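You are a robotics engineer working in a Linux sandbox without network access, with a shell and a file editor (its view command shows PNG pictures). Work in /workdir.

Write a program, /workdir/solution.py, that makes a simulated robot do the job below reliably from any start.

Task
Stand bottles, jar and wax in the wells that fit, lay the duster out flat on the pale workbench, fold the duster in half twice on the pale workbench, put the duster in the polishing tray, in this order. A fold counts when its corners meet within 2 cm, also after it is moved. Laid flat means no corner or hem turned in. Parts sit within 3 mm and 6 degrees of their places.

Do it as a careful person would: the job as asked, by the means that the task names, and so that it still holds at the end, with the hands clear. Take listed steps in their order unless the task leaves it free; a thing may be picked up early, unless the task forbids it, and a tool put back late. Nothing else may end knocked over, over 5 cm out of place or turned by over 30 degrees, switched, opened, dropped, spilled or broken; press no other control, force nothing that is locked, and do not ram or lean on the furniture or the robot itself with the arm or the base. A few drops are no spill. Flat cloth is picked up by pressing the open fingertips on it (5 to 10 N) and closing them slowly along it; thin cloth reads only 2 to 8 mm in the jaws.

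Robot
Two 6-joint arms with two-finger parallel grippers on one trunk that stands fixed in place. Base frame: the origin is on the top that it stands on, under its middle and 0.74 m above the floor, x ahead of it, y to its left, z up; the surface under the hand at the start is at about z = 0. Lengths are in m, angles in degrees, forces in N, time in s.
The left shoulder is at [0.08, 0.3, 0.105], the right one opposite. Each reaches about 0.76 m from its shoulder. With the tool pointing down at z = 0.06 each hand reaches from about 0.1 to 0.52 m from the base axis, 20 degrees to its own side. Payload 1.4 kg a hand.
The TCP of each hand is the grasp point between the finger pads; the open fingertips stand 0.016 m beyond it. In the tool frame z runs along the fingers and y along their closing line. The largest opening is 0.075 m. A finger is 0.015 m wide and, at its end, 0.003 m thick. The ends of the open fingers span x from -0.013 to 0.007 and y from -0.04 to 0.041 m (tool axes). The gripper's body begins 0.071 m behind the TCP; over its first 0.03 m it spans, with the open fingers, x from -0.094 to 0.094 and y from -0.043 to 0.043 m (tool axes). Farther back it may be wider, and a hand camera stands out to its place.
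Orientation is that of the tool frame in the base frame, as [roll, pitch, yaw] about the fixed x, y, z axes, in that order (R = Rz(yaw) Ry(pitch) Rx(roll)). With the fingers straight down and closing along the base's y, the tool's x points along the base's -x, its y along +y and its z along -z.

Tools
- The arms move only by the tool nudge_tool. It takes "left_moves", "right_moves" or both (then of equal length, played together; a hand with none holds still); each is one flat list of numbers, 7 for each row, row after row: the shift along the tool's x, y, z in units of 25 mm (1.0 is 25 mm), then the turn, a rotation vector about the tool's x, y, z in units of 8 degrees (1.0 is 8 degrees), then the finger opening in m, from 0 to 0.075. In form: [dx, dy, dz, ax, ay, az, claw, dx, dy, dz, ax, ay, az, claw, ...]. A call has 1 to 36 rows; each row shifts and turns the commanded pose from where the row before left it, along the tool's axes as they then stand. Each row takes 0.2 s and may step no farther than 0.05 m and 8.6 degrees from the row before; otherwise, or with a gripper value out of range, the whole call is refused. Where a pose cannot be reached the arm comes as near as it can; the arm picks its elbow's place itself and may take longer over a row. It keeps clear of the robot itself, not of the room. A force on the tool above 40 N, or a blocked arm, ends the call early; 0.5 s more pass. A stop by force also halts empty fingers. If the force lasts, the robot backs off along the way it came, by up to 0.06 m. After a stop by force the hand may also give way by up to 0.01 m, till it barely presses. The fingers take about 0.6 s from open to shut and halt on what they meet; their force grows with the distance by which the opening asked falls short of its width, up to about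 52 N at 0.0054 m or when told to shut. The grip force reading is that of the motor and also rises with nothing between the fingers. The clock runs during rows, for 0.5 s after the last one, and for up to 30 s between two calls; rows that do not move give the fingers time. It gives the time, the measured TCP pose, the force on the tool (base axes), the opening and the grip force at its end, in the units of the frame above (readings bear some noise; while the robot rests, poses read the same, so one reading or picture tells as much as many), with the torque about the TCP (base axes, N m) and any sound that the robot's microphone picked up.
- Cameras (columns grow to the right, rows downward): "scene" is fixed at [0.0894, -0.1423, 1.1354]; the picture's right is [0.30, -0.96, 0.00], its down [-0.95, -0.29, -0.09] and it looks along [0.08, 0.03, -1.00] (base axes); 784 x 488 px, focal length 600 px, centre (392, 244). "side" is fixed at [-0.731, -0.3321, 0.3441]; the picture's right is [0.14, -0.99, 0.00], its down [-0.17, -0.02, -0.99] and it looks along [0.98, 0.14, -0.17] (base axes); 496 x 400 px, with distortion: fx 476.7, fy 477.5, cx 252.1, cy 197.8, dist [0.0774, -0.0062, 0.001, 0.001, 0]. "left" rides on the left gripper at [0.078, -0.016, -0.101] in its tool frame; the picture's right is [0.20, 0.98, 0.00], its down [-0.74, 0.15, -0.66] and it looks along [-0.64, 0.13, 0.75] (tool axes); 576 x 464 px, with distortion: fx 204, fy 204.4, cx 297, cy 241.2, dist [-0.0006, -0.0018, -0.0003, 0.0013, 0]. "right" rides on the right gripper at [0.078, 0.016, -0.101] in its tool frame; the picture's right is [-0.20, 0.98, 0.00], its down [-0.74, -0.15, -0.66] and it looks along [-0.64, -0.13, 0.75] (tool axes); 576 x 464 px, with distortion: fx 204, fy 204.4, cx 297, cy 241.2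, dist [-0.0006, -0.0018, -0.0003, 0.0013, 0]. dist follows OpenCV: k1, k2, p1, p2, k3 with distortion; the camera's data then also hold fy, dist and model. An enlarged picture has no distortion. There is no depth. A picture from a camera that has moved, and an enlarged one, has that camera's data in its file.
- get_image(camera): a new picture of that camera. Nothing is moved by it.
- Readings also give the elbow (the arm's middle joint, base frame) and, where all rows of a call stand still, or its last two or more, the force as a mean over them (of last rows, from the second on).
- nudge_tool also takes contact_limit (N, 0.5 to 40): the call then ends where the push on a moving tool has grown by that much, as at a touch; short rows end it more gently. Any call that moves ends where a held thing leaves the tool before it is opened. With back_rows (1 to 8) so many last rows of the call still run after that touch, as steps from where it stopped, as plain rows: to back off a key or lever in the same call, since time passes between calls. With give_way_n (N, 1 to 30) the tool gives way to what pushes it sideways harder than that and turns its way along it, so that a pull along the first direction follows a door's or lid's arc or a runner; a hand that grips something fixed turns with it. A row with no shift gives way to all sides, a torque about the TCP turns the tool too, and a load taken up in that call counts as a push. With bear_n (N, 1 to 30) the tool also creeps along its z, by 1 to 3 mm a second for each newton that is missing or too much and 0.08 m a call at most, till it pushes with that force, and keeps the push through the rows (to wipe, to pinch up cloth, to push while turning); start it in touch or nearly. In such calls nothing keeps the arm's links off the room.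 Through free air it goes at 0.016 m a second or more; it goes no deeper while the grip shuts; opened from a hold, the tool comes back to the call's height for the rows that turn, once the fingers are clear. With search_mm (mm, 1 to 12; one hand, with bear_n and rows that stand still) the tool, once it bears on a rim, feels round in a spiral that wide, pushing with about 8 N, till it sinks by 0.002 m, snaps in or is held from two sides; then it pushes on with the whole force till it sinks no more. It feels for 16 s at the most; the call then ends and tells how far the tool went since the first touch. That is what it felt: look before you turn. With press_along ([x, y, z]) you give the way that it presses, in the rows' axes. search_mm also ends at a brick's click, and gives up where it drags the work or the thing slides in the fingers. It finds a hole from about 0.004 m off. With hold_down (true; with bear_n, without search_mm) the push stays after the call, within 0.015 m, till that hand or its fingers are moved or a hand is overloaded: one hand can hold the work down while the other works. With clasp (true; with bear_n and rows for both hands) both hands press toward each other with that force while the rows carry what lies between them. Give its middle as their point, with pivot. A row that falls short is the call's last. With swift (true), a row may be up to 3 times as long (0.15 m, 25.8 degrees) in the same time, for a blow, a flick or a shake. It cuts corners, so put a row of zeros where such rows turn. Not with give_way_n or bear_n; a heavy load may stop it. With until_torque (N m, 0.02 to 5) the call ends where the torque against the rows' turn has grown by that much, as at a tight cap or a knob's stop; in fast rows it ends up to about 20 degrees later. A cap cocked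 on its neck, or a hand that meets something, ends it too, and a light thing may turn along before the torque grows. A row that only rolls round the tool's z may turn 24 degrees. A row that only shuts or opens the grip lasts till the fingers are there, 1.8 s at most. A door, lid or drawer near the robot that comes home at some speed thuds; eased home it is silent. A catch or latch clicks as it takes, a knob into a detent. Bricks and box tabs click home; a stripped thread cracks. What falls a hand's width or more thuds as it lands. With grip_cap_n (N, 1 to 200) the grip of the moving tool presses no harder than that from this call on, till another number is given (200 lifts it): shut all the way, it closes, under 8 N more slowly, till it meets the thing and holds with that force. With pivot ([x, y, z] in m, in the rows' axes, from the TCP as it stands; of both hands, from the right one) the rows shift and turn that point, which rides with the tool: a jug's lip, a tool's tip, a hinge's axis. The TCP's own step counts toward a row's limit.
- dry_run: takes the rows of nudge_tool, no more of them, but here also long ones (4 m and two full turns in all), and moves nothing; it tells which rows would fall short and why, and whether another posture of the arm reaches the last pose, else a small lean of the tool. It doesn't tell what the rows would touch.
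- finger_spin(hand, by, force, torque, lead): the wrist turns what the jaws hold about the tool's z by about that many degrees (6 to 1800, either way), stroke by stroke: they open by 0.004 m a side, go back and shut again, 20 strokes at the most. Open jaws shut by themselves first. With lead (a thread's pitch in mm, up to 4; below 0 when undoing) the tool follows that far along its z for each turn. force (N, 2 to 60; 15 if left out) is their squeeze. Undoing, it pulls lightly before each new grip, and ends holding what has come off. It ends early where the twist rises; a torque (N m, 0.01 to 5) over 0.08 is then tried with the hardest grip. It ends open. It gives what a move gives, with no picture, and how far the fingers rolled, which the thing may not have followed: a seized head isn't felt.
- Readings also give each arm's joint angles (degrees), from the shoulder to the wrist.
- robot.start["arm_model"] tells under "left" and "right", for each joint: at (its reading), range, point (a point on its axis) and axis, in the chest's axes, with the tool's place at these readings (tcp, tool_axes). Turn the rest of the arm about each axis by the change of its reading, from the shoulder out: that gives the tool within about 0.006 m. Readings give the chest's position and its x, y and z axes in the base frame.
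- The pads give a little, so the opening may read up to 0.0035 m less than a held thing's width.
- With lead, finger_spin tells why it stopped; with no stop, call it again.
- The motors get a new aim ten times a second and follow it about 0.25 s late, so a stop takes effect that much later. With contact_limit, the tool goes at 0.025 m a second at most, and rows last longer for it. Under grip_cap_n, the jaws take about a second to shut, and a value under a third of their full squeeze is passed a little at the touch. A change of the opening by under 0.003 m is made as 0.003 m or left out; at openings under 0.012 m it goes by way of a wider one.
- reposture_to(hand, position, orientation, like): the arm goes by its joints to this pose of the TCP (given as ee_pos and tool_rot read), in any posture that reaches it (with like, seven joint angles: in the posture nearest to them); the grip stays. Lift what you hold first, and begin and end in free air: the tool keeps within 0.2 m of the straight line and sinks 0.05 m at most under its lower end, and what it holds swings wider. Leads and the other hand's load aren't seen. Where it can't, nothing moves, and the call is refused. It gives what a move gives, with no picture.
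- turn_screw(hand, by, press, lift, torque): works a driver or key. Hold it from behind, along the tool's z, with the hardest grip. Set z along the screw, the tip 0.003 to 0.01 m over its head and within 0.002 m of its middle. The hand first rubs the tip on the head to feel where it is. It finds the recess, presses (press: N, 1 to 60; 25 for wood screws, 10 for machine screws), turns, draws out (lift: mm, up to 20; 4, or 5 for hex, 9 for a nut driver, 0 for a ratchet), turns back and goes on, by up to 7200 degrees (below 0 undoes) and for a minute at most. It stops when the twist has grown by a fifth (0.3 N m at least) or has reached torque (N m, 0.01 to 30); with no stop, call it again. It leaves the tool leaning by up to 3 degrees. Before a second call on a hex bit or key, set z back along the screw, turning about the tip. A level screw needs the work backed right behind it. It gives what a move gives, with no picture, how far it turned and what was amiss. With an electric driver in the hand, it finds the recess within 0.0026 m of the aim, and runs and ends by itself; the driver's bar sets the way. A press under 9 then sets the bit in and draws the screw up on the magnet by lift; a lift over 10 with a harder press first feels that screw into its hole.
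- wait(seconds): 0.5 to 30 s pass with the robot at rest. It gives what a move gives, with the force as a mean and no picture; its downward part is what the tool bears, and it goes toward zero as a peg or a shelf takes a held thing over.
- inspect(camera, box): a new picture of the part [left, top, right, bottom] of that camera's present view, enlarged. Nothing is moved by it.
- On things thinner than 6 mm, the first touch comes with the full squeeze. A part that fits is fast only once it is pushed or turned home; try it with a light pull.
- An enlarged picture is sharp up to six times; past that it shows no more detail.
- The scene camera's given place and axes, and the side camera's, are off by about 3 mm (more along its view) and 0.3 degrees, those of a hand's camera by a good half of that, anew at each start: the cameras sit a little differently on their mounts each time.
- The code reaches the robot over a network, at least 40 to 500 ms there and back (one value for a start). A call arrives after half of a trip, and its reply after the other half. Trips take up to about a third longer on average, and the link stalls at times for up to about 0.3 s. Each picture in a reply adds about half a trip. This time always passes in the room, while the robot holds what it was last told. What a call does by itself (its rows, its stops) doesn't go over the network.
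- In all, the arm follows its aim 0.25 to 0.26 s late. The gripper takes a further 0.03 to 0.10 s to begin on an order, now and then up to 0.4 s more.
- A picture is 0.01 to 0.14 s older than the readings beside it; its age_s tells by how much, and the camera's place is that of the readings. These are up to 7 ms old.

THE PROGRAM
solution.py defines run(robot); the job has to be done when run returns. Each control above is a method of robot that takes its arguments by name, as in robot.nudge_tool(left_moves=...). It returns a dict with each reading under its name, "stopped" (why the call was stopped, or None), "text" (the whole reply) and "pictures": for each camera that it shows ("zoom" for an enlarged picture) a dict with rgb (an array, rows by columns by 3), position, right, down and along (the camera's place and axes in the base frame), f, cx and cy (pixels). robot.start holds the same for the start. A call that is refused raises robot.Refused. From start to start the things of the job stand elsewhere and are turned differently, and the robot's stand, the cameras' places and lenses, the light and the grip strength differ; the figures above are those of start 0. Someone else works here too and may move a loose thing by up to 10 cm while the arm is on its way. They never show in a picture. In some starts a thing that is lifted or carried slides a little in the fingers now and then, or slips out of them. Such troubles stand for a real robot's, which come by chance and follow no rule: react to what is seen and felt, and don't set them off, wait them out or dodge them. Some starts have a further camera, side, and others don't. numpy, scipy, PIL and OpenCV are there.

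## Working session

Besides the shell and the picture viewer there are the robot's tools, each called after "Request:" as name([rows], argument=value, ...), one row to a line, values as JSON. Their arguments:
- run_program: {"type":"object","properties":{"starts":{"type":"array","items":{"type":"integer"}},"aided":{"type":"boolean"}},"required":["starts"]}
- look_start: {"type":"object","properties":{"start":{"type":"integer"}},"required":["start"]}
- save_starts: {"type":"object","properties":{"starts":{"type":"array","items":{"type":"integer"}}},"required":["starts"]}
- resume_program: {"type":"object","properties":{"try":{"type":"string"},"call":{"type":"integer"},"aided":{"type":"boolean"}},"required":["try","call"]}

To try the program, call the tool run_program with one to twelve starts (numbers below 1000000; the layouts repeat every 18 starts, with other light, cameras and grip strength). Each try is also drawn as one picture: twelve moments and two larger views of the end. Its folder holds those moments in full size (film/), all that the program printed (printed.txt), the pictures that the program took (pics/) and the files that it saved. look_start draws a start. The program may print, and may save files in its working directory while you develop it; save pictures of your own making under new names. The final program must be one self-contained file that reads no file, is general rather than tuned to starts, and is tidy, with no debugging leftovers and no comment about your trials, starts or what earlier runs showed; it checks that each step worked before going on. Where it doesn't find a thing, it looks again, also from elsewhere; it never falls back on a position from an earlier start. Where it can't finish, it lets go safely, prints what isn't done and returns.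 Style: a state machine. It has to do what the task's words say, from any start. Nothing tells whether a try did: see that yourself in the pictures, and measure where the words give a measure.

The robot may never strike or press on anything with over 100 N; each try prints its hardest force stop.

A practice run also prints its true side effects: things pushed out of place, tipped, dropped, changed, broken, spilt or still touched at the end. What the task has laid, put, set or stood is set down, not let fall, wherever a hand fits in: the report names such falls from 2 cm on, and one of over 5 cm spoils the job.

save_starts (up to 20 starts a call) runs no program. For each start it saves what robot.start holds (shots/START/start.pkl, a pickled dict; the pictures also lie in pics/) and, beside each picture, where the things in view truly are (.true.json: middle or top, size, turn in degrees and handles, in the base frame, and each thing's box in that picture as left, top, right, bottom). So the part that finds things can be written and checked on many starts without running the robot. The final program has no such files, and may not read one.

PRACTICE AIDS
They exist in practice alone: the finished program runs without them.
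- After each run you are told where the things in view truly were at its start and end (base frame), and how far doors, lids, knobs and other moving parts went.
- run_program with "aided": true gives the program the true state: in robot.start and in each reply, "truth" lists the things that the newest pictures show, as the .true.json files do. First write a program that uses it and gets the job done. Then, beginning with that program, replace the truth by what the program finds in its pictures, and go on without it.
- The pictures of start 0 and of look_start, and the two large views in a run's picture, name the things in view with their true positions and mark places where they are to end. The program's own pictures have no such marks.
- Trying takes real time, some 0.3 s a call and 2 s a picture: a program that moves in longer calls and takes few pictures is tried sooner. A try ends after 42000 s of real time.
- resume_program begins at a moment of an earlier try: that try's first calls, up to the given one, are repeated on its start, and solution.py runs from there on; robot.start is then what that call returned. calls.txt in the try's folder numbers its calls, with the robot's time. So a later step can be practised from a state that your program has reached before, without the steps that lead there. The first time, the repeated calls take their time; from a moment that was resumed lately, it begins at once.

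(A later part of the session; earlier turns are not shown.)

```bash
cd /workdir; cat parts/90_job.py parts/80_spread.py
```

```text
# ------------------------------------------------------------ the state machine

class Job:
    """The states of the job; each does one step, checks what it finds, and names the state that follows."""

    def __init__(self, robot):
        self.rig, self.tray = Rig(robot), Tray(make_containers())
        self.room = Room(self.rig, self.tray)
        self.hands = Hands(self.room)
        self.spreader = self.folder = self.home = None

    def look(self):
        ys = sorted(y * self.room.open_side for y in (-0.17, 0.37))
        return see_duster(self.room, (0.1, ys[0]), (min(self.room.front, 0.56), ys[1]))

    def survey(self):
        rig, room, tray = self.rig, self.room, self.tray
        scene = rig.picture("scene")
        room.survey(scene)
        if tray.find(scene) < 0.3:
            room.clear_view(patch((0.1, -0.25), (0.55, 0.25)))
            raise Setback("the tray is not to be seen")
        tray.find_containers(scene)
        find_containers(room)
        self.home = vec(tray.middle, tray.yaw)
        return "calibrate"

    def calibrate(self):
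        for arm in self.rig.arms:
            if not arm.calibrated:
                find_tray(self.room)
                calibrate(self.room, arm)
        return "stand_containers"

    def stand_containers(self):
        find_containers(self.room)
        if all(map(self.tray.seated, self.tray.containers)):
            return "park_tray"
        errand = next_errand(self.room)
        if errand:
            errand.run()
        else:
            slide_tray(self.room, vec(0.28, 0, self.tray.yaw + 20 * (dist(self.tray.middle, (0.28, 0)) < 0.02)))
        return "stand_containers"

    def park_tray(self):
        room, tray = self.room, self.tray
        if not room.open_side:
            room.open_side = 1 if search_duster(room).middle[1] > 0 else -1
            self.spreader, self.folder = Spreader(self.hands), Folder(self.hands)
        find_tray(room)
        slide_tray(room, vec(0.28, -0.295 * room.open_side, tray.yaw + wrap(90 - tray.yaw, 180)))
        return "fetch_duster"

    def fetch_duster(self):
        rim = search_duster(self.room).rim
        if abs(rim[:, 1].mean() - self.spreader.centre_y) > 0.17:
            self.spreader.toss(see_duster(self.room, rim.min(0) - 0.02, rim.max(0) + 0.02, level=0.015))
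        return "spread_duster"

    def spread_duster(self):
        outline = self.look()
        if abs(outline.rim[:, 1].mean() - self.spreader.centre_y) > 0.22:
            return "fetch_duster"
        if is_flat(outline):
            return "fold_once"
        self.spreader.step(outline)
        return "spread_duster"

    def fold_once(self):
        outline = self.look()
        if not is_flat(outline):
            return "spread_duster"
        self.folder.fold_sheet(outline)
        return "fold_again"

    def fold_again(self):
        outline = self.look()
        if not is_strip(outline):
            return "spread_duster"
        way = vec(STRIP_END, 0) - End(outline, self.room.open_side).outer
        if (abs(way) > 0.02).any():
            self.folder.push(outline.middle, -90 * self.room.open_side, way)
            return "fold_again"
        self.folder.fold_strip(outline)
        return "stow_duster"

    def stow_duster(self):
        outline = self.look()
        if self.tray.gap(outline.middle[None]).min() == 0:
            return "return_tray"
        if not is_packet(outline):
            return "spread_duster"
        way = self.folder.misplacement(Sheet(outline))
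        if (abs(way) > 0.018).any():
            self.folder.push(outline.middle, 0, way)
            return "stow_duster"
        self.folder.draw_into_tray(outline)
        return "return_tray"

    def return_tray(self):
        room, tray = self.room, self.tray
        find_containers(room)
        outline = see_duster(room, tray.outline().min(0)[:2], tray.outline().max(0)[:2], level=FLOOR + 0.004)
        tray.cloth = tray.to_local(np.column_stack([outline.rim, 0 * outline.rim[:, 0]]))[:, :2]
        if not is_packet(outline) or (abs(tray.cloth) > TRAY_INNER + 0.002).any():
            return "park_tray"
        if dist(tray.middle, self.home[:2]) > 0.02 or abs(wrap(tray.yaw - self.home[2])) > 6:
            slide_tray(room, self.home, 0.015)
            return "return_tray"
        return "done" if all(map(tray.seated, tray.containers)) else "stand_containers"

    def let_go(self):
        """Bring what the hands hold down to the bench, open them, and raise them."""
        rig, held = self.rig, self.hands.holders()
        if held and max(arm.tip()[2] for arm in held) > 0.05:
            middle = np.mean([arm.tip()[:2] for arm in held], 0)
            way = np.clip(middle, (0.2, -0.1), (0.33, 0.1)) - middle
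            with contextlib.suppress(Setback):
                self.hands.carry(held, [[vec(arm.tip()[:2] + way, 0.04, *arm.attitude) for arm in held]])
            with contextlib.suppress(Setback):
                rig.rise(held, 0.04 - min(arm.tip()[2] for arm in held), contact_limit=15)
        low = [arm for arm in rig.arms if arm in held or arm.tip()[2] < 0.04]
        if low:
            with contextlib.suppress(Setback):
                self.hands.let_go(low)


# For each state: how often it may be entered, and what is not done if the job ends there.
STATES = {"survey": (3, "nothing is done"),
          "calibrate": (4, "nothing is done"),
          "stand_containers": (16, "the containers are not all in their wells"),
          "park_tray": (8, "the duster is not laid flat, folded or put away"),
          "fetch_duster": (12, "the duster is not laid flat, folded or put away"),
          "spread_duster": (40, "the duster is not laid flat, folded or put away"),
          "fold_once": (8, "the duster is not folded or put away"),
          "fold_again": (20, "the duster is not folded twice or put away"),
          "stow_duster": (16, "the duster is not in the tray"),
          "return_tray": (10, "the tray is not back in its place")}


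def run(robot):
    job, state, entered = Job(robot), "survey", dict.fromkeys(STATES, 0)
    while state != "done":
        entered[state] += 1
        if entered[state] > STATES[state][0]:
            print("Not finished:", STATES[state][1])
            return
        try:
            state = getattr(job, state)()
        except (Setback, robot.Refused) as trouble:
            print(f"{state}: {trouble}")
            job.let_go()
# --------------------------------------------------------- spreading the duster

PINCH, TAUT, NEAR_HEM, HANGING = 0.05, 0.37, 0.145, (0.43, 0.42)


def bar(middle, z, span, yaws, turn=0.0, leans=(0, 0)):
    """A station for both hands, a span apart on a line that is turned from the y axis."""
    return [vec(middle + side * span / 2 * toward(90 + turn), z, yaw + turn, lean)
            for side, yaw, lean in zip((1, -1), yaws, leans)]


class Pair:
    """Two pinches and the way on which they lift the cloth until it hangs across the robot's front."""

    def __init__(self, pinches, turn, centre_y):
        self.pinches, self.turn, self.centre_y = pinches, turn, centre_y
        self.yaws = [pinch.yaw - turn for pinch in pinches]
        line = pinches[0].end - pinches[1].end
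        self.span = np.linalg.norm(line) - 0.004
        middle, goal, slant = pinches[1].end + line / 2, vec(0.37, centre_y), wrap(heading(line) - 90)
        self.lift = [bar(middle + (goal - middle) * t, 0.06 + 0.2 * t, self.span, [y + (turn - slant) * (1 - t) for y in self.yaws],
                         slant * (1 - t), [pinch.lean * (1 - t) for pinch in pinches]) for t in np.linspace(0, 1, 5)]

    def at(self, x, z):
        return bar(vec(x, self.centre_y), z, self.span, self.yaws)


class Spreader:
    """Gets the duster flat by lifting it again and again by two tips of its outline and laying it out."""

    def __init__(self, hands):
        self.hands, self.room, self.rig = hands, hands.room, hands.rig
        self.random = np.random.default_rng(0)
        self.centre_y = 0.03 * self.room.open_side
        self.laid_outward, self.wiped = False, []

    def tip_pinches(self, arm, outline, tip, turn):
        """The pinches that an arm can make at a tip, each with its cost."""
        options = []
        for yaw, cost in ((-90, 0), (-45, 0.5), (0, 0.7), (45, 1.2)):
            yaw = turn + arm.side * yaw
            spot, closing = outline.spot(tip, yaw, PINCH), toward(yaw + 90)
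            if spot is not None:
                drift = PINCH / 2 * np.clip(2 * closing @ toward(tip.inward), -1, 1) * closing
                options += [(cost + abs(pinch.lean) / 30 + dist(spot, tip.place) / 0.02, pinch)
                            for pinch in self.hands.pinches(arm, spot, yaw, PINCH, drift)]
        return options

    def plan_pair(self, outline, stretch):
        """The best way for the two hands to take a stretch by its ends, or None."""
        hands, options = self.hands, []
        for tips in (stretch.ends, stretch.ends[::-1]):
            turn = wrap(heading(tips[0].place - tips[1].place) - 90)
            if abs(turn) < 110:
                choices = [self.tip_pinches(arm, outline, tip, turn) for arm, tip in zip(self.rig.arms, tips)]
                cost = abs(turn) / 45 + 2 * (outline.share > 0.8) * (stretch.outward @ toward(turn) > 0)
                options += [(a + b + cost, turn, left, right) for (a, left), (b, right) in itertools.product(*choices)]
        options = (option for option in sorted(options, key=lambda option: option[0]) if hands.apart(option[2:]))
        for _, turn, *pinches in itertools.islice(options, 4):
            pair = Pair(pinches, turn, self.centre_y)
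            try:
                hands.course(self.rig.arms, [[vec(p.end, 0.01, p.yaw, p.lean) for p in pinches], *pair.lift,
                                             *(pair.at(*station) for station in (HANGING, *self.inward_way(), (0.24, 0.03)))])
                return pair
            except Setback:
                continue
        return None

    def corner_wipe(self, outline):
        """The stroke that skims outward over a curled corner of the otherwise flat duster, or None."""
        sheet = Sheet(outline)
        if outline.share < 0.92 or sheet.side_gap > 0.015 or sheet.corner_gaps.max() > 0.032:
            return None
        for corner, gap in zip(sheet.corners, sheet.corner_gaps):
            if gap > 0.008 and sum(dist(corner, place) < 0.04 for place in self.wiped) < 2:
                arm, out, run = self.rig.arms[int(corner[1] < sheet.middle[1])], unit(corner - sheet.middle), 0.035 + 2 * gap
                strokes = [pinch for turn in (0, 45, -45, 90, -90) for pinch in self.hands.pinches(
                    arm, corner - (run + 0.006) * out, arm.bearing(corner) + turn, 0.0, run * out)]
                if strokes:
                    return min(strokes, key=lambda stroke: abs(stroke.lean))
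        return None

    def wipe(self, stroke):
        """Skim a fingertip along the stroke, just above the cloth, and press down at its end."""
        self.wiped.append(stroke.end)
        self.hands.come_down([stroke])
        stroke.arm.settle(*stroke.pose(0.006))
        stroke.arm.follow([stroke.pose(0.006, 1)], step=0.006)
        self.hands.press([stroke], [1] * 8, None, 3)
        self.rig.rise([stroke.arm], 0.04)

    def step(self, outline):
        """Wipe a curled corner flat, or else lift and lay the duster once, in the way that promises most."""
        def merit(stretch):
            return stretch.merit - 2 * self.laid_outward * stretch.outward[0] + self.random.normal(0, 0.2)

        stroke = self.corner_wipe(outline)
        if stroke:
            return self.wipe(stroke)
        self.wiped = []
        for stretch in sorted(outline.stretches(), key=merit, reverse=True)[:10]:
            pair = self.plan_pair(outline, stretch)
            if pair:
                self.laid_outward = False
                flipped = stretch.outward @ toward(pair.turn) > 0
                self.hands.take(pair.pinches)
                self.hang(pair)
                if flipped and outline.share > 0.7 and pair.span > 0.28:
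                    return self.lay_outward(pair)
                return self.lay_inward(pair, not flipped and pair.span > 0.26)
        self.laid_outward = False
        return self.toss(outline)

    def hang(self, pair):
        """Lift the cloth, draw it taut between the hands, and shake it out."""
        hands, arms = self.hands, self.rig.arms
        hands.carry(arms, [*pair.lift, pair.at(*HANGING)])
        reached = pair.span
        while reached > pair.span - 0.015 and pair.span < TAUT:
            pair.span += 0.025
            hands.carry(arms, [pair.at(*HANGING)])
            reached = dist(arms[0].tip(), arms[1].tip())
        pair.span = min(reached + 0.004, TAUT)
        hands.carry(arms, [pair.at(*HANGING)])
        hands.shake(arms, 3)

    def lay_outward(self, pair):
        """Lay the cloth away from the robot, which leaves its free hem flat and near."""
        end = min(self.room.front - 0.04, 0.56)
        stations = (0.29, 0.36), (0.28, 0.325), (0.42, 0.25), (end, 0.1), (end, 0.02)
        self.hands.carry(self.rig.arms, [pair.at(*station) for station in stations])
        self.hands.let_go(self.rig.arms)
        self.laid_outward = True

    def inward_way(self):
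        """Stations (x, z) on which the cloth comes toward the robot over the bench's edge, if there is one."""
        front = self.room.front
        if front > 0.64:
            return (0.63, 0.36), (0.63, 0.325), (0.42, 0.21)
        return (front + 0.06, 0.35), (front + 0.07, 0.2), (front - 0.05, 0.1), (front - 0.15, 0.06)

    def lay_inward(self, pair, gently):
        """Draw the cloth toward the robot, which opens what is folded under."""
        hands, arms, end = self.hands, self.rig.arms, NEAR_HEM + PINCH + 0.008
        hands.carry(arms, [pair.at(*station) for station in (*self.inward_way(), (end + 0.07, 0.045))])
        landing = gently and hands.together(*(
            hands.pinches(arm, at[:2] - drift, at[3], PINCH, drift) for arm, at, pinch in zip(arms, pair.at(end, 0), pair.pinches)
            for drift in [(rot_z(-pair.turn) @ pinch.drift)[:2]]))
        if landing:
            self.land(landing)
        else:
            hands.carry(arms, [pair.at(end, 0.015)])
            hands.let_go(arms)

    def land(self, pinches):
        """Set held corners down so that they point the right way, unroll them, and draw the hem straight."""
        rig, arms = self.rig, self.rig.arms

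        def pose(pinch, back, z, tilt):
            poses = ((vec(pinch.end + [back, 0], z) - R @ FINGERTIP, R) for R in (rot_y(t) @ pinch.R for t in range(tilt, -1, -4)))
            return next((pose for pose in poses if slack(pinch.arm.joints_for(*pose)) > 2), pinch.pose(z, 1))

        stations = (0.022, 0.035, 28), (0.012, 0.01, 28), (0, 0.007, 0)
        self.hands.run(arms, lines(arms, [[pose(pinch, *station) for pinch in pinches] for station in stations], 0.01, 5))
        self.hands.undo(pinches)
        rig.follow(arms, [[(p + [-0.015, arm.side * 0.008, 0], R) for arm in arms for p, R in [arm.aimed()]]], step=0.005,
                   bear_n=5, press_along=downward(pinches))
        rig.rise(arms, 0.04)
        overhang = NEAR_HEM + SIDE + 0.008 - self.room.front
        if overhang > 0.004:
            self.draw_in(vec(-overhang, -0.4 * overhang * self.room.open_side))

    def draw_in(self, way):
        """Slide the flat cloth toward the robot, where the bench is too short for it."""
        both = self.hands.together(*(
            [pinch for yaw in (0, -45, -90) for pinch in self.hands.pinches(
                arm, vec(NEAR_HEM + 0.05, self.centre_y + arm.side * 0.12), arm.side * yaw, 0.04, way)] for arm in self.rig.arms))
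        if both:
            self.hands.push(both)

    def toss(self, outline):
        """Lift the duster with one hand, shake it out, and lay it down between the arms."""
        hands, side = self.hands, 1 if outline.middle[1] > -0.1 * self.room.open_side else -1
        arm = self.rig.arms[side < 0]
        room_for_fingers = np.minimum(outline.depth[outline.mask], 0.03) + np.minimum(self.room.grid.read(self.room.clutter_gap, outline.cells), 0.1) / 3
        merits = room_for_fingers + self.random.uniform(0, 0.006, len(outline.cells))
        pinches = (pinch for spot in outline.cells[np.argsort(-merits)[:4000:40]] for turn in (0, 45, -45, 90, -90)
                   for pinch in hands.pinches(arm, spot, arm.bearing(spot) + turn, 0.06))
        pinch = next(pinches, None)
        if pinch is None:
            raise Setback("no place on the duster is within reach")
        hands.take([pinch])
        roll, start = pinch.yaw - arm.bearing(pinch.spot), pinch.spot
        raised = arm.axis[:2] + max(arm.radius(start), 0.3) * toward(arm.bearing(start))

        def station(place, z):
            return [vec(place, z, arm.bearing(place) + roll, 0)]

        swing = [arm.axis[:2] + 0.42 * toward(angle) for angle in np.linspace(arm.bearing(start), -50 * side, 5)]
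        hands.carry([arm], [[vec(start, 0.12, pinch.yaw, pinch.lean)], station(raised, 0.33), *(station(place, 0.55) for place in swing)])
        hands.shake([arm], 3)
        hands.carry([arm], [station(vec(0.33, self.centre_y + y * side), z) for y, z in ((-0.12, 0.5), (-0.11, 0.3), (0.14, 0.03))])
        hands.let_go([arm])
```

```bash
cd /workdir; cat parts/60_cloth.py parts/70_hands.py
```

```text
# ------------------------------------------------------------ seeing the duster

SIDE = 0.356


class Tip:
    """A pointed place of the duster's outline, with the directions of its two flanks."""

    def __init__(self, index, place, rays):
        self.index, self.place, self.rays = index, place, rays
        self.inward = heading(rays[0] + rays[1])
        self.angle = abs(wrap(heading(rays[0]) - heading(rays[1])))


class Stretch:
    """A fairly straight part of the outline between two tips, and how well it lies along the weave."""

    def __init__(self, ends, outward, bulge, along_weave):
        self.ends, self.outward, self.bulge, self.along_weave = ends, outward, bulge, along_weave
        self.length = dist(ends[0].place, ends[1].place)
        self.middle = (ends[0].place + ends[1].place) / 2
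        self.merit = (min(self.length, 0.34) / 0.1 + 2 * along_weave - bulge / 0.02
                      - sum(abs(tip.angle - 90) for tip in ends) / 60 - max(self.length - 0.37, 0) / 0.03)


class Outline:
    """The duster as one picture shows it, laid out on the bench."""

    def __init__(self, cam, grid, searched, blocked, level=0.003):
        self.grid, places = grid, grid.places()
        self.rgb, seen = grid.picture(cam, level)
        self.seen = seen & (sample(blocked, project(cam, np.dstack([places, 0 * seen]))) == 0)
        cloth = (yellower_than_wood(self.rgb, self.seen) > 0.23) & seen & searched
        labels, _ = ndimage.label(ndimage.binary_opening(cloth, iterations=2))
        self.mask = ndimage.binary_fill_holes(labels == 1 + np.argmax(np.bincount(labels.ravel(), minlength=2)[1:]))
        self.share = self.mask.sum() * grid.cell ** 2 / SIDE ** 2
        if self.share < 0.015:
            raise Setback("the duster is not to be seen")
        contour = max(cv2.findContours(self.mask.astype(np.uint8), cv2.RETR_EXTERNAL, cv2.CHAIN_APPROX_NONE)[0], key=len)
        self.rim = grid.place(contour[:, 0, ::-1])
        self.cells = places[self.mask]
        self.middle = self.cells.mean(0)
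        self.depth = ndimage.distance_transform_edt(self.mask) * grid.cell
        self.in_view = grid.read(ndimage.binary_erosion(self.seen, iterations=int(0.008 / grid.cell)), self.rim)

    def tips(self):
        """The outline's pointed places that lie in plain view."""
        disc = np.hypot(*(np.indices((41, 41)) - 20)) * self.grid.cell < 0.025
        angles = 360 * self.grid.read(cv2.filter2D(self.mask.astype(np.float32), -1, disc / disc.sum()), self.rim) - 8
        tips = []
        for k in np.flatnonzero((angles == ndimage.minimum_filter1d(angles, 31, mode="wrap")) & (angles < 145) & self.in_view):
            flanks = [self.rim[(k + way * np.arange(5, 28)) % len(self.rim)] for way in (1, -1)]
            middles = [flank.mean(0) for flank in flanks]
            rays = [np.linalg.svd(flank - middle)[2][0] for flank, middle in zip(flanks, middles)]
            rays = [ray * np.sign(ray @ (middle - self.rim[k])) for ray, middle in zip(rays, middles)]
            apex = middles[0] + rays[0] * np.linalg.lstsq(np.transpose(rays), middles[1] - middles[0], rcond=None)[0][0]
            if all(dist(self.rim[k], tip.place) > 0.015 for tip in tips):
                tips.append(Tip(k, apex if dist(apex, self.rim[k]) < 0.007 else self.rim[k], rays))
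        return tips

    def weave(self):
        """For each cell, the strength of the red check line through it times e to the 4i(its heading)."""
        red = tints(self.rgb, 1.2)[1]
        xx, xy, yy = (cv2.Sobel(red, cv2.CV_32F, 2 - k, k, ksize=5) for k in (2, 1, 0))
        bend = (xx - yy + 2j * xy)[self.mask]
        strength = np.minimum(abs(bend), np.maximum(-(xx + yy)[self.mask], 0)) * (self.depth[self.mask] > 0.006)
        return np.maximum(strength - 2 * np.median(abs(bend)), 0) * np.exp(2j * np.angle(bend))

    def stretches(self):
        weave, found = self.weave(), []
        for a, b in itertools.permutations(self.tips(), 2):
            along, length = unit(b.place - a.place), dist(a.place, b.place)
            across = np.array([-along[1], along[0]])
            bulge = abs((np.roll(self.rim, -a.index, 0)[:(b.index - a.index) % len(self.rim) + 1] - a.place) @ across).max()
            if length > 0.11 and bulge < 0.06:
                run, depth = ((self.cells - a.place) @ np.column_stack([along, across])).T
                lines = weave[(run > 0) & (run < length) & (abs(depth) < 0.06)]
                match = (lines.sum() * np.exp(-4j * np.radians(heading(along)))).real / (abs(lines).sum() + 1e-9)
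                found.append(Stretch((a, b), across * np.sign((a.place - self.middle) @ across), bulge, match))
        return found

    def on_check_line(self, place, along):
        """The place moved sideways onto the red line that runs near it for some way along a direction."""
        offsets, across = np.arange(-0.014, 0.0141, 0.0005), toward(heading(along) + 90)
        places = place + offsets[:, None, None] * across + np.linspace(-0.005, 0.025, 15)[:, None] * along
        redness = sample(tints(self.rgb, 0.8)[1], self.grid.index(places)[..., ::-1] + 0.5).mean(1)
        return place + offsets[redness.argmax()] * across

    def edge_from(self, place, inward):
        """Where the cloth begins on a line through a place near its edge."""
        line = place + np.arange(-0.02, 0.03, 0.001)[:, None] * inward
        return line[self.grid.read(self.mask, line).argmax()]

    def spot(self, tip, yaw, width):
        """The place nearest to a tip where both open fingers come down on cloth, or None."""
        near = self.cells[np.linalg.norm(self.cells - tip.place, axis=1) < 0.06]
        soles = np.array([side * width / 2 * toward(yaw + 90) + end * 0.005 * toward(yaw) for side in (-1, 1) for end in (-1, 1)])
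        near = near[self.grid.read(self.depth, near[:, None] + soles).min(1) > 0.008]
        return near[np.linalg.norm(near - tip.place, axis=1).argmin()] if len(near) else None


class Sheet:
    """The four-sided figure that fits an outline best, and how far the outline strays from it."""

    def __init__(self, outline):
        rim = outline.rim
        centre, self.size, turn = cv2.minAreaRect(rim.astype(np.float32))
        corners = cv2.boxPoints((centre, self.size, turn)).astype(float)
        for _ in range(2):
            sides = []
            for a, b in zip(corners, np.roll(corners, -1, 0)):
                run, off = (rim - a) @ unit(b - a) / dist(a, b), (rim - a) @ toward(heading(b - a) + 90)
                near = rim[(run > 0.08) & (run < 0.92) & (abs(off) < 0.04)]
                line = cv2.fitLine((1000 * (near if len(near) > 10 else np.array([a, b]))).astype(np.float32), cv2.DIST_L1, 0, 0.01, 0.01)
                dx, dy, x, y = line.ravel()
                sides.append(vec(-dy, dx, (dy * x - dx * y) / 1000))
            crossings = np.cross(np.roll(sides, 1, 0), sides)
            corners = crossings[:, :2] / crossings[:, 2:]
        self.corners, following = corners, np.roll(corners, -1, 0)
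        self.lengths = np.linalg.norm(following - corners, axis=1)
        self.midpoints = (corners + following) / 2
        border = corners + (following - corners) * np.linspace(0, 1, 100)[:, None, None]
        gaps = np.linalg.norm(border[:, :, None] - rim, axis=3)
        self.stray = max(gaps.min((0, 1)).max(), gaps.min(2).max())
        self.corner_gaps, self.side_gap = gaps[0].min(1), gaps[17:83].min(2).max()
        self.whole, self.middle = outline.in_view.all(), corners.mean(0)

    def ends(self, way):
        """The midpoints of the two opposite sides that lie hindmost and foremost in a direction."""
        k = np.argmin(self.midpoints @ way)
        return self.midpoints[k], self.midpoints[k - 2]

    def fits(self, long, short, under, over, stray):
        """Whether it is a rectangle of these sides, within so much under and over, and the outline keeps to it."""
        excess = np.sort(self.lengths) - [short, short, long, long]
        return bool(self.whole and excess.min() > -under and excess.max() < over and self.stray < stray)


def outline_in(room, cam, low, high, cell=0.0015, level=0.003):
    """The outline of the duster within a rectangle of the bench, or None."""
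    grid = Grid(low, high, cell)
    cells = np.dstack([grid.places(), np.full(grid.shape, level)]).reshape(-1, 3)
    behind = [hidden_by(cells, cam["position"], t.foot, t.radius + 0.007, t.height + 0.004) for t in room.tray.containers]
    searched = ((cells[:, 0] < room.front + 0.04) & ~np.any(behind, 0)).reshape(grid.shape)
    blocked = room.arm_mask(cam) if cam["position"][2] > OVERHEAD else finger_mask(cam["rgb"])
    try:
        return Outline(cam, grid, searched, blocked, level)
    except Setback:
        return None


def search_duster(room):
    """The duster's rough outline, sought over all the bench: from above, past the arms, then with the hand cameras."""
    rig, bench = room.rig, ((-0.1, -0.9), (0.75, 0.9), 0.004, 0.015)

    def views():
        yield rig.picture("scene")
        room.clear_view(np.vstack([patch((0.1, y - 0.15), (0.45, y + 0.15)) for y in (-0.55, 0.55)]))
        yield rig.picture("scene")
        for y, arm in itertools.product((0.55, 0.1), rig.arms):
            yield look_at(room, arm, patch((0.1, arm.side * y - 0.15), (0.45, arm.side * y + 0.15)))

    for cam in views():
        outline = outline_in(room, cam, *bench)
        if outline:
            return outline
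    raise Setback("the duster is not to be seen")


def see_duster(room, low, high, level=0.003):
    """The duster's outline, from an enlarged picture of where it should lie, or else of where it is found."""
    rig, low, high = room.rig, vec(low), vec(high)
    for _ in range(3):
        room.clear_view(patch(low, high))
        cam = rig.close_up("scene", rig.scene, patch(low - 0.03, high + 0.03))
        room.survey(cam)
        outline = outline_in(room, cam, low - 0.03, high + 0.03, level=level)
        rim = (outline or search_duster(room)).rim
        if outline and outline.in_view.all():
            return outline
        covered = outline and (rim.min(0) > low).all() and (rim.max(0) < high).all()
        low, high = rim.min(0) - 0.04, rim.max(0) + 0.04
        if covered:
            break
    arm = rig.arms[0 if rim[:, 1].mean() > 0 else 1]
    other = outline_in(room, look_at(room, arm, patch(low, high)), low - 0.03, high + 0.03, level=level)
    if other and (other.in_view.all() or not outline):
        return other
    if not outline:
        raise Setback("the duster is not to be seen")
    return outline

# ---------------------------------------------------------- handling the duster

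HOVER, ELBOW_EASY = 0.05, 38


class Pinch:
    """A way to pinch cloth: where the open fingertips come down, and the hand's drift in closing.

    With a step, the finger toward which the hand drifts stands that much higher than the other.
    """

    def __init__(self, arm, spot, yaw, lean, width, drift=(0, 0), step=0.0):
        self.arm, self.spot, self.yaw, self.lean, self.width, self.step = arm, spot, yaw, lean, width, step
        self.R, self.drift = attitude(yaw, lean), vec(drift, 0)
        self.end = spot + self.drift[:2]

    def pose(self, height=0.0, closed=0.0):
        """The tool's pose with the fingertips at a height and closed by a share of the way."""
        R = rot(np.cross(unit(self.drift), UP) * np.degrees(self.step / max(self.width * (1 - closed), 0.02))) @ self.R
        return vec(self.spot, height) + closed * self.drift - R @ FINGERTIP, R

    def postures(self):
        """Joint angles and openings: hovering, set down, and shut."""
        return [(self.arm.joints_for(*self.pose(z, closed)), self.width * (1 - closed)) for z, closed in ((HOVER, 0), (0, 0), (0, 1))]

    def balls(self):
        return [self.arm.spheres(q, width) for q, width in self.postures]


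def closing(width, end=0.0, pace=0.004, dwell=1):
    """Openings, row by row, for pressing, then closing slowly; the last bit is one step, as the gripper needs."""
    return [width] * 10 + list(np.arange(width, max(end, 0.013) - 0.0005, -pace).repeat(dwell)) + [end] * (1 if end else 4)


def downward(pinches):
    """The way down in the axes of the hands that make these pinches."""
    return unit(sum(pinch.R.T @ -UP for pinch in pinches)).tolist()


class Hands:
    """Pinching, carrying and laying cloth with one arm or both."""

    def __init__(self, room):
        self.room, self.rig = room, room.rig

    def holders(self):
        return [arm for arm in self.rig.arms if arm.holding]

    def pinches(self, arm, spot, yaw, width, drift=(0, 0)):
        """The pinches on a spot that an arm can make, by their lean about the closing line, upright first."""
        if self.room.tray.in_the_way(spot + np.outer([-0.5, 0, 0.5], width * toward(yaw + 90))):
            return
        for lean in sorted(range(-45, 46, 5), key=abs):
            pinch = Pinch(arm, spot, yaw, lean, width, drift)
            if all(slack(q) > 3 for q, _ in pinch.postures) and all(
                    self.room.clearance(arm, q, w, touching=True, others=False) > 0.004 for q, w in pinch.postures):
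                yield pinch

    @staticmethod
    def apart(both):
        return all(ball_gap(a, b) > 0.028 for a, b in itertools.product(*(pinch.balls for pinch in both)))

    def together(self, left, right):
        """Of the pinches open to the two hands, the most upright two that keep the arms apart, or None."""
        return next(filter(self.apart, sorted(itertools.product(left, right), key=lambda both: sum(p.lean ** 2 for p in both))), None)

    def come_down(self, pinches):
        """Bring the open fingertips to just above the cloth."""
        rig, arms = self.rig, [pinch.arm for pinch in pinches]
        for pinch in pinches:
            self.room.make_way(pinch.arm, [q for q, _ in pinch.postures])
        for pinch in pinches:
            self.room.travel(pinch.arm, pinch.postures[0][0], pinch.width)
        rig.settle(arms, [pinch.pose(HOVER) for pinch in pinches], 0.004)
        if rig.follow(arms, [[pinch.pose(0.025) for pinch in pinches]], step=0.015):
            raise Setback("the fingers met something on their way down")
        rig.settle(arms, [pinch.pose(0.025) for pinch in pinches])
        rig.follow(arms, [[pinch.pose(0.007) for pinch in pinches]], step=0.008)

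    def take(self, pinches):
        """Press the open fingertips on the cloth and close them slowly."""
        self.come_down(pinches)
        self.stroke(pinches, closing(pinches[0].width), 7)
        self.clamp(pinches, 0.008)

    def clamp(self, pinches, lift):
        """Squeeze with the full force, lift a little, and check that there is cloth between the fingers."""
        rig, arms = self.rig, [pinch.arm for pinch in pinches]
        rig.hold(arms, rows=2, grip_cap_n=40)
        rig.rise(arms, lift, grip_cap_n=200)
        for arm, pinch in zip(arms, pinches):
            arm.attitude, arm.holding = (pinch.yaw, pinch.lean), arm.reading("width") > 0.001
        if not all(arm.holding for arm in arms):
            self.undo(pinches)
            rig.rise(arms, 0.04)
            raise Setback("a pinch took no cloth")

    def press(self, pinches, shares, widths, force):
        """Bear on the bench while the hands go through shares of their drift, with these openings."""
        arms = [pinch.arm for pinch in pinches]
        heights = [(p + R @ FINGERTIP)[2] for p, R in (arm.aimed() for arm in arms)]
        paths = [[pinch.arm.joints_for(*pinch.pose(z, share)) for share in shares] for pinch, z in zip(pinches, heights)]
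        return self.rig.play(arms, paths, widths, bear_n=force, press_along=downward(pinches))

    def stroke(self, pinches, widths, force):
        """Bear on the bench while the opening runs through the widths and the hands drift along."""
        widths = np.array(widths)
        for _ in range(4):
            if not self.press(pinches, 1 - widths / pinches[0].width, widths, force):
                break
            widths = widths[abs(widths - np.mean([pinch.arm.reading("width") for pinch in pinches])).argmin():]

    def undo(self, pinches):
        """Undo pinches on the bench: the opening fingers spread the gathered cloth again."""
        width = pinches[0].width
        self.rig.follow([pinch.arm for pinch in pinches], [[pinch.pose(0.006, 1) for pinch in pinches]], step=0.008)
        self.stroke(pinches, [0.0] * 8 + list(np.arange(0.013, width, 0.004)) + [width] * 2, 5)
        for pinch in pinches:
            pinch.arm.holding = False

    def push(self, pinches):
        """Slide lying cloth under the open fingertips, as far as the pinches drift."""
        self.come_down(pinches)
        steps = np.linspace(0, 1, 3 + int(np.linalg.norm(pinches[0].drift) / 0.008))
        self.press(pinches, vec([0] * 9, steps, 1, 1), None, 5)
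        self.rig.rise([pinch.arm for pinch in pinches], 0.04)

    def let_go(self, arms, width=0.03):
        self.rig.hold(arms, width, 2)
        for arm in arms:
            arm.holding = False
        self.rig.rise(arms, 0.04)

    def pose(self, arm, tip, roll, lean, liked=0):
        """The pose with the fingertips at a place whose outward pitch is nearest to the liked one."""
        for pitch in sorted(range(-30, 100, 2), key=lambda pitch: abs(pitch - liked)):
            R = rot_z(arm.bearing(tip)) @ rot_y(-pitch) @ attitude(roll, lean)
            q = arm.joints_for(tip - R @ FINGERTIP, R)
            if slack(q) > 4 and q[2] > ELBOW_EASY and self.room.clearance(arm, q, 0.0, touching=True, others=False) > 0.004:
                return tip - R @ FINGERTIP, R
        raise Setback(f"the {arm.name} hand cannot get to {np.round(tip, 2)}")

    def course(self, arms, stations):
        """The arms' poses, a short way apart, through stations that give (x, y, z, yaw, lean) for each fingertip."""
        stops = np.array([[vec(at[:3], wrap(at[3] - arm.bearing(at)), at[4]) for arm, at in zip(arms, station)]
                          for station in stations])
        poses = []
        for last, move in zip(stops, np.diff(stops, axis=0)):
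            count = int(1 + max(np.linalg.norm(move[:, :3], axis=1).max() / 0.05, abs(move[:, 3]).max() / 15))
            for k in range(1, count + 1):
                poses.append(self.poses(arms, last + move * k / count))
        return poses

    def poses(self, arms, stop):
        """Poses for (x, y, z, roll, lean) of each hand; two hands pitch as far as it takes to keep them apart."""
        for pitch in range(0, 61, 6):
            poses = [self.pose(arm, at[:3], np.clip(at[3], -105, 105), at[4], pitch) for arm, at in zip(arms, stop)]
            if len(arms) == 1 or self.gap([arm.joints_for(*pose) for arm, pose in zip(arms, poses)]) > 0.025:
                return poses
        raise Setback("the arms would meet")

    def gap(self, joints, width=0.0):
        return ball_gap(*(arm.spheres(q, width) for arm, q in zip(self.rig.arms, joints)))

    def carry(self, arms, stations, step=0.03):
        paths = lines(arms, self.course(arms, [[vec(arm.tip(), arm.attitude) for arm in arms], *stations]), step, 6)
        if len(arms) == 1:
            self.room.make_way(arms[0], paths[0][::3])
        self.run(arms, paths)
        for arm, at in zip(arms, stations[-1]):
            arm.attitude = at[3:]

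    def run(self, arms, paths, **options):
        stopped = self.rig.play(arms, paths, **options)
        for arm in arms:
            arm.holding = arm.holding and arm.reading("width") > 0.001
        if stopped or not all(arm.holding for arm in arms):
            raise Setback(stopped or "the duster slipped out of the fingers")

    def shake(self, arms, times):
        """Jerk the hanging cloth up and down so that its tangles drop out."""
        poses = [arm.aimed() for arm in arms]
        drops = (0.06, 0.0) * times + (0.0,) * 4
        self.run(arms, [[arm.joints_for(p - drop * UP, R) for drop in drops] for arm, (p, R) in zip(arms, poses)], swift=True)
```

```bash
cd /workdir; cat parts/10_base.py parts/20_arm.py
```

```text
"""Stand four containers in their wells, spread and fold a duster, and put it in the tray."""
import contextlib
import functools
import itertools

import cv2
import numpy as np
from scipy import ndimage
from scipy.optimize import least_squares

# ------------------------------------------------------------------ geometry

UP = np.array([0.0, 0.0, 1.0])


class Setback(Exception):
    """A step did not work out; the state machine decides what follows."""


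def vec(*parts):
    return np.hstack(parts).astype(float)


def unit(v):
    v = np.asarray(v, float)
    return v / (np.linalg.norm(v) + 1e-12)


def dist(a, b):
    return float(np.linalg.norm(np.asarray(a, float) - b))


def wrap(angle, period=360.0):
    return (angle + period / 2) % period - period / 2


def heading(v):
    return float(np.degrees(np.arctan2(v[1], v[0])))


def toward(angle):
    return np.array([np.cos(np.radians(angle)), np.sin(np.radians(angle))])


def rot_x(angle):
    c, s = np.cos(np.radians(angle)), np.sin(np.radians(angle))
    return np.array([[1, 0, 0], [0, c, -s], [0, s, c]])


def rot_y(angle):
    c, s = np.cos(np.radians(angle)), np.sin(np.radians(angle))
    return np.array([[c, 0, s], [0, 1, 0], [-s, 0, c]])


def rot_z(angle):
    c, s = np.cos(np.radians(angle)), np.sin(np.radians(angle))
    return np.array([[c, -s, 0], [s, c, 0], [0, 0, 1]])


def rot(vector):
    """Rotation matrix of a rotation vector in degrees."""
    return cv2.Rodrigues(np.radians(np.asarray(vector, float)))[0]


def rotvec(R):
    """Rotation vector of a rotation matrix, in degrees."""
    axis = np.array([R[2, 1] - R[1, 2], R[0, 2] - R[2, 0], R[1, 0] - R[0, 1]]) / 2
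    sine = np.linalg.norm(axis)
    return axis * np.degrees(np.arctan2(sine, (np.trace(R) - 1) / 2)) / max(sine, 1e-12)


def upright(yaw):
    """Tool pointing straight down, its camera looking along the heading yaw."""
    return rot_z(yaw) @ np.diag([-1.0, 1.0, -1.0])


def leaning(yaw, lean, lean_heading):
    """As upright, with the fingertips swung out by lean toward lean_heading."""
    return rot_z(lean_heading) @ rot_y(-lean) @ upright(yaw - lean_heading)


def attitude(yaw, lean):
    """Tool axes for a yaw and a lean about the closing line, which keeps the two fingertips level."""
    return leaning(yaw, lean, yaw)


def patch(low, high, count=7):
    """Points spread over a rectangle of the bench."""
    return np.array([vec(x, y, 0) for x in np.linspace(low[0], high[0], count) for y in np.linspace(low[1], high[1], count)])


# ------------------------------------------------------------------- cameras

def project(cam, points):
    d = np.asarray(points, float) - cam["position"]
    z = np.maximum(d @ cam["along"], 1e-4)
    x, y = d @ cam["right"] / z, d @ cam["down"] / z
    if cam.get("dist") is not None:
        k1, k2, p1, p2, k3 = cam["dist"]
        xs, ys = np.clip(x, -2, 2), np.clip(y, -2, 2)
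        r2 = xs * xs + ys * ys
        gain = 1 + r2 * (k1 + r2 * (k2 + r2 * k3))
        x, y = (x * gain + 2 * p1 * xs * ys + p2 * (r2 + 2 * xs * xs),
                y * gain + p1 * (r2 + 2 * ys * ys) + 2 * p2 * xs * ys)
    return np.stack([cam["f"] * x + cam["cx"], cam.get("fy", cam["f"]) * y + cam["cy"]], -1)


def in_picture(cam, pixels, border=0):
    rows, cols = cam["rgb"].shape[:2]
    return ((pixels > border) & (pixels < [cols - border, rows - border])).all(-1)


def sample(image, pixels):
    """Image values at pixel places given in an array of any shape."""
    shape = pixels.shape[:-1]
    flat = (pixels.reshape(-1, 2) - 0.5).astype(np.float32)
    count = len(flat)
    flat = np.vstack([flat, np.zeros((1000 - count % 1000, 2), np.float32)]).reshape(-1, 1000, 2)
    values = cv2.remap(image, flat[..., 0], flat[..., 1], cv2.INTER_LINEAR, borderMode=cv2.BORDER_REPLICATE)
    return values.reshape(-1, *image.shape[2:])[:count].reshape(*shape, *image.shape[2:])


def carried(cam, R, shift):
    """The camera after the rigid motion x -> R x + shift."""
    return dict(cam, position=R @ cam["position"] + shift,
                right=R @ cam["right"], down=R @ cam["down"], along=R @ cam["along"])


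def nudged(cam, change, pivot):
    """The camera shifted (mm) and turned (degrees) about a pivot."""
    R = rot(change[3:])
    return carried(cam, R, pivot - R @ pivot + change[:3] / 1000)


class Grid:
    """A top-down raster of part of the bench; rows run along x, columns along y."""

    def __init__(self, low, high, cell):
        self.low, self.cell = np.array(low, float), cell
        self.shape = tuple(np.ceil((np.array(high) - low) / cell).astype(int))

    def places(self):
        return self.place(np.moveaxis(np.indices(self.shape), 0, -1))

    def place(self, index):
        return self.low + np.asarray(index) * self.cell

    def index(self, place):
        return (np.asarray(place)[..., :2] - self.low) / self.cell

    def read(self, raster, place):
        i = np.clip(np.rint(self.index(place)).astype(int), 0, np.array(self.shape) - 1)
        return raster[i[..., 0], i[..., 1]]

    def picture(self, cam, z=0.0):
        """The camera's picture laid on the plane z, and which cells it covers."""
        points = np.dstack([self.places(), np.full(self.shape, z)])
        pixels = project(cam, points)
        shrink = self.cell * cam["f"] / max(cam["position"][2], 0.1)
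        rgb = cv2.GaussianBlur(cam["rgb"], (0, 0), 0.4 * shrink) if shrink > 1.5 else cam["rgb"]
        return sample(rgb, pixels), in_picture(cam, pixels, 1)


# ---------------------------------------------------------------------- arms

UPPER_ARM, FOREARM, FOREARM_BEND, WRIST = 0.264, 0.2523, 13.76, 0.0738
WRIST_TO_TCP = np.array([0.044, 0.0, 0.1667])
FINGERTIP = np.array([-0.003, 0.0, 0.016])
JOINT_LOW = np.array([-140.0, -80.0, 26.0, -83.0, -80.0, -113.0])
JOINT_HIGH = np.array([140.0, 112.0, 168.0, 83.0, 80.0, 113.0])
OPEN = 0.075
# Spread of the errors that an arm is calibrated for: joint zeros (degrees), base shift (mm),
# base tilt (degrees), elbow sag (degrees per metre of lever), camera mount (mm, degrees).
ERROR_SPREAD = vec([0.4, 0.5, 1.0, 3, 2.5, 3], [10, 8, 3], [0.25, 0.25], [2.0], [1.7] * 3, [0.2] * 3)


def chain(axis, q):
    """TCP, tool axes and the places of shoulder, elbow, wrist and hand for joint angles q."""
    turn = rot_z(q[0])
    shoulder = axis + 0.02 * turn[:, 0]
    elbow = shoulder + UPPER_ARM * turn @ rot_y(q[1])[:, 2]
    wrist = elbow + FOREARM * turn @ rot_y(q[1] + q[2] - FOREARM_BEND)[:, 2]
    pitch = turn @ rot_y(q[1] + q[2] + q[3])
    hand = wrist + WRIST * pitch[:, 2]
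    R = pitch @ rot_x(q[4]) @ rot_z(q[5])
    return hand + R @ WRIST_TO_TCP, R, (shoulder, elbow, wrist, hand)


def solve_chain(axis, p, R):
    """Joint angles for a pose; where it is too far, the elbow's angle lies beyond its limit."""
    hand = p - R @ WRIST_TO_TCP - axis
    yaw = heading(hand)
    local = rot_z(-yaw) @ R
    swing = np.degrees(np.arcsin(np.clip(-local[1, 2], -1, 1)))
    pitch = wrap(heading([local[2, 2], local[0, 2]]) - 120) + 120
    roll = heading((rot_x(-swing) @ rot_y(-pitch) @ local)[:, 0])
    out, up = vec(np.hypot(hand[0], hand[1]) - 0.02, hand[2]) - WRIST * toward(pitch)[::-1]
    cosine = (out ** 2 + up ** 2 - UPPER_ARM ** 2 - FOREARM ** 2) / (2 * UPPER_ARM * FOREARM)
    bend = np.degrees(np.arccos(np.clip(cosine, -1, 1))) - 200 * max(cosine - 1, 0)
    shoulder = heading([up, out]) - heading(vec(UPPER_ARM, 0) + FOREARM * toward(bend))
    return vec(yaw, shoulder, bend + FOREARM_BEND, pitch - shoulder - bend - FOREARM_BEND, swing, roll)


def slack(q):
    """Degrees that the nearest joint has left to its limit."""
    return float(min((q - JOINT_LOW).min(), (JOINT_HIGH - q).min()))


class Arm:
    """One arm, commanded in true poses; its calibration turns them into motor poses."""

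    def __init__(self, rig, name):
        self.rig, self.name = rig, name
        self.side = 1 if name == "left" else -1
        self.axis = np.array([0.06, 0.3 * self.side, 0.105])
        self.errors = np.zeros(len(ERROR_SPREAD))
        self.sightings = []
        self.calibrated = self.holding = self.fell_short = False
        self.attitude = 0.0, 0.0
        self.width = min(self.reading("width"), OPEN)
        self.aim = p, R = self.motor_pose()
        self.camera = carried(rig.reply["pictures"][name], R.T, -R.T @ p)
        self.rest = None, None

    def reading(self, what):
        return self.rig.reply[f"{self.name}_{what}"]

    def motor_pose(self):
        roll, pitch, yaw = self.reading("tool_rot")
        return vec(self.reading("ee_pos")), rot_z(yaw) @ rot_y(pitch) @ rot_x(roll)

    def motor_joints(self, pose=None):
        return solve_chain(self.axis, *(pose or self.motor_pose()))

    def bearing(self, place):
        return heading(np.asarray(place)[:2] - self.axis[:2])

    def radius(self, place):
        return dist(np.asarray(place)[:2], self.axis[:2])

    @staticmethod
    def joint_errors(q, errors):
        lever = FOREARM * np.sin(np.radians(q[1] + q[2] - FOREARM_BEND)) + 0.1 * np.sin(np.radians(q[1:4].sum()))
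        return errors[:6] + vec(0, 0, errors[11] * (lever - 0.25), 0, 0, 0)

    def true_pose(self, q, errors=None):
        errors = self.errors if errors is None else errors
        p, R, _ = chain(self.axis, q + self.joint_errors(q, errors))
        tilt = rot(vec(errors[9:11], 0))
        return self.axis + tilt @ (p - self.axis) + errors[6:9] / 1000, tilt @ R

    def joints_for(self, p, R):
        untilt = rot(vec(-self.errors[9:11], 0))
        q = solve_chain(self.axis, self.axis + untilt @ (p - self.errors[6:9] / 1000 - self.axis), untilt @ R)
        return q - self.joint_errors(q, self.errors)

    def pose(self):
        return self.true_pose(self.motor_joints())

    def aimed(self):
        return self.true_pose(self.motor_joints(self.aim))

    def tip(self):
        p, R = self.pose()
        return p + R @ FINGERTIP

    def raised(self, height):
        """The aimed pose with the fingertips higher, pitched outward if the arm needs that."""
        p, R = self.aimed()
        tip, across = p + R @ FINGERTIP + height * UP, vec(toward(self.bearing(p) - 90), 0)
        poses = [(tip - axes @ FINGERTIP, axes) for axes in (rot(across * pitch) @ R for pitch in range(0, 31, 2))]
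        return max(poses, key=lambda pose: min(slack(self.joints_for(*pose)), 2))

    def true_camera(self, cam, q, errors=None):
        """A picture of this hand's camera with the camera put where it truly was."""
        errors = self.errors if errors is None else errors
        p0, R0, _ = chain(self.axis, q)
        p, R = self.true_pose(q, errors)
        turn = R @ rot(errors[15:18]) @ R0.T
        offset = R0.T @ (cam["position"] - p0) + errors[12:15] / 1000
        return carried(cam, turn, p + R @ offset - turn @ cam["position"])

    def learn(self, cam, q, seen, covariance):
        """Add a measured place of the hand camera and fit the arm's errors to all so far."""
        bare = [{k: c[k] for k in ("position", "right", "down", "along")} for c in (cam, seen)]
        weight = np.linalg.inv(np.linalg.cholesky(covariance + np.diag([0.6] * 3 + [0.04] * 3)))
        self.sightings.append((bare[0], q, bare[1], weight))
        self.errors = least_squares(self.misfit, self.errors, loss="soft_l1", f_scale=2.0,
                                    x_scale=ERROR_SPREAD).x

    def misfit(self, errors):
        parts = [errors / ERROR_SPREAD]
        for cam, q, seen, weight in self.sightings:
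            model = self.true_camera(cam, q, errors)
            turn = sum(np.outer(model[k], seen[k]) for k in ("right", "down", "along"))
            parts.append(weight @ vec(1000 * (model["position"] - seen["position"]), rotvec(turn)))
        return np.concatenate(parts)

    def spheres(self, q, width):
        """Centres and radii of balls that enclose the arm; the fingers' ten come first."""
        p, R = self.true_pose(q)
        shoulder, elbow, wrist, hand = chain(self.axis, q)[2]
        crank = elbow + 0.06 * rot_z(q[0]) @ rot_y(q[1] + q[2] - 90)[:, 2]
        finger = [(-0.003, 0.002, 0.008, 0.008), (-0.012, 0.005, -0.012, 0.014), (-0.008, 0.01, -0.036, 0.015),
                  (-0.04, 0.01, -0.035, 0.016), (-0.078, 0.01, -0.05, 0.016)]
        balls = [(x, s * (width / 2 + y), z, r) for x, y, z, r in finger for s in (-1, 1)]
        balls += [(x, y, -0.08, 0.026) for x in (-0.02, -0.07) for y in (-0.02, 0.02)]
        balls += [(0.085, -0.016 * self.side, -0.105, 0.02), (0.035, 0, -0.115, 0.015), (-0.044, 0, -0.12, 0.035)]
        balls = np.array(balls)
        motor = hand - 0.066 * rot_z(q[0]) @ rot_y(q[1:4].sum())[:, 0]
        links = [motor, hand, wrist, elbow, crank]
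        links += [a + (b - a) * t for a, b in ((shoulder, elbow), (crank, wrist)) for t in (0.25, 0.5, 0.75)]
        return (np.vstack([p + balls[:, :3] @ R.T, links]),
                vec(balls[:, 3], 0.043, 0.045, 0.05, 0.055, 0.045, [0.04] * 6))

    def resting_spheres(self):
        if self.rest[0] is not self.aim:
            self.rest = self.aim, self.spheres(self.motor_joints(self.aim), OPEN)
        return self.rest[1]

    def sweep(self, q0, q1):
        """Joint angles, one set for each row, along a straight line in joint space."""
        poses = [chain(self.axis, q0 + (q1 - q0) * k / 8)[:2] for k in range(9)]
        longest = max(max(dist(a[0], b[0]) / 0.044, np.linalg.norm(rotvec(a[1].T @ b[1])) / 8)
                      for a, b in zip(poses, poses[1:]))
        count = int(max(1, np.ceil(8 * longest)))
        return [q0 + (q1 - q0) * k / count for k in range(1, count + 1)]

    def rows(self, path, widths):
        rows, (p0, R0) = [], self.aim
        for q, self.width in zip(path, widths):
            p1, R1, _ = chain(self.axis, q)
            rows += vec(R0.T @ (p1 - p0) / 0.025, rotvec(R0.T @ R1) / 8, self.width).tolist()
            p0, R0 = p1, R1
        return rows

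    def note_aim(self, path, options):
        """Keep track of the commanded pose, which a stop or a press leaves off the path's end."""
        text, (now, axes) = self.rig.reply["text"], self.motor_pose()
        p, R = chain(self.axis, path[-1])[:2]
        if "the measured one" in text:
            p, R = now, axes
        elif self.rig.reply["stopped"] or "search_mm" in options:
            p, R = now, min((chain(self.axis, q) for q in path), key=lambda pose: dist(pose[0], now))[1]
        elif "bear_n" in options:
            p = vec(p[:2], now[2])
        self.aim, self.fell_short = (p, R), f"{self.name} hand out of reach" in text and dist(p, now) > 0.015

    def play(self, path, width=None, **options):
        return self.rig.play([self], [path], width, **options)

    def follow(self, poses, **options):
        return self.rig.follow([self], [[pose] for pose in poses], **options)

    def shift(self, by, **options):
        return self.rig.shift([self], by, **options)

    def hold(self, width=None, rows=1, **options):
        return self.rig.hold([self], width, rows, **options)

    def settle(self, p, R):
        self.rig.settle([self], [(p, R)])


def lines(arms, stations, step, turn):
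    """For each arm the joint angles, row by row, along straight lines through its poses."""
    paths, last = [[] for _ in arms], [arm.aimed() for arm in arms]
    for poses in stations:
        moves = [(p1 - p0, rotvec(R0.T @ R1)) for (p0, R0), (p1, R1) in zip(last, poses)]
        count = int(np.ceil(max(max(np.linalg.norm(d) / step, np.linalg.norm(w) / turn, 1) for d, w in moves)))
        for arm, path, (p, R), (d, w) in zip(arms, paths, last, moves):
            path += [arm.joints_for(p + d * k / count, R @ rot(w * k / count)) for k in range(1, count + 1)]
        last = poses
    return paths


class Rig:
    """The robot's calls, with the last readings kept."""

    def __init__(self, robot):
        self.robot, self.reply = robot, robot.start
        self.scene = robot.start["pictures"]["scene"]
        self.arms = [Arm(self, "left"), Arm(self, "right")]

    def other(self, arm):
        return self.arms[arm is self.arms[0]]

    def play(self, arms, paths, width=None, **options):
        """Run joint paths of equal length together; gives why they were stopped, or None."""
        if any(min(map(slack, path)) < min(slack(arm.motor_joints(arm.aim)), 0) - 2 for arm, path in zip(arms, paths)):
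            raise Setback("a pose on the way is out of reach")
        widths = [np.broadcast_to(arm.width if width is None else width, len(paths[0])) for arm in arms]
        for first in range(0, len(paths[0]), 36):
            parts = [path[first:first + 36] for path in paths]
            moves = {f"{arm.name}_moves": arm.rows(part, w[first:]) for arm, part, w in zip(arms, parts, widths)}
            self.reply = self.robot.nudge_tool(**moves, **options)
            for arm, part in zip(arms, parts):
                arm.note_aim(part, options)
            if self.reply["stopped"]:
                return self.reply["stopped"]
        return "a hand fell short of its pose" if any(arm.fell_short for arm in arms) else None

    def follow(self, arms, stations, step=0.04, turn=7.5, **options):
        return self.play(arms, lines(arms, stations, step, turn), **options)

    def shift(self, arms, by, **options):
        return self.follow(arms, [[(p + by, R) for p, R in (arm.aimed() for arm in arms)]], **options)

    def rise(self, arms, height, **options):
        return self.follow(arms, [[arm.raised(height) for arm in arms]], step=0.015, **options)

    def hold(self, arms, width=None, rows=1, **options):
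        """Stand still, with a new opening if one is given."""
        return self.play(arms, [[arm.motor_joints(arm.aim)] * rows for arm in arms], width, **options)

    def settle(self, arms, poses, within=0.001):
        """Take out what the soft joints leave between the tools and their poses."""
        for _ in range(3):
            if all(dist(p, now) < within and np.linalg.norm(rotvec(axes.T @ R)) < 700 * within
                   for (p, R), (now, axes) in zip(poses, (arm.pose() for arm in arms))):
                break
            for arm in arms:
                arm.aim = arm.motor_pose()
            if self.follow(arms, [poses]):
                break

    def picture(self, camera):
        return self.robot.get_image(camera=camera)["pictures"][camera]

    def close_up(self, camera, view, points, pad=4):
        """An enlarged picture of the part of a view that holds the points."""
        size = np.array(view["rgb"].shape[1::-1])
        pixels = project(view, points)
        low = np.clip(pixels.min(0) - pad, 0, size - 24)
        high = np.clip(pixels.max(0) + pad, low + 24, size)
        return self.robot.inspect(camera=camera, box=[int(v) for v in (*low, *high)])["pictures"]["zoom"]
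```

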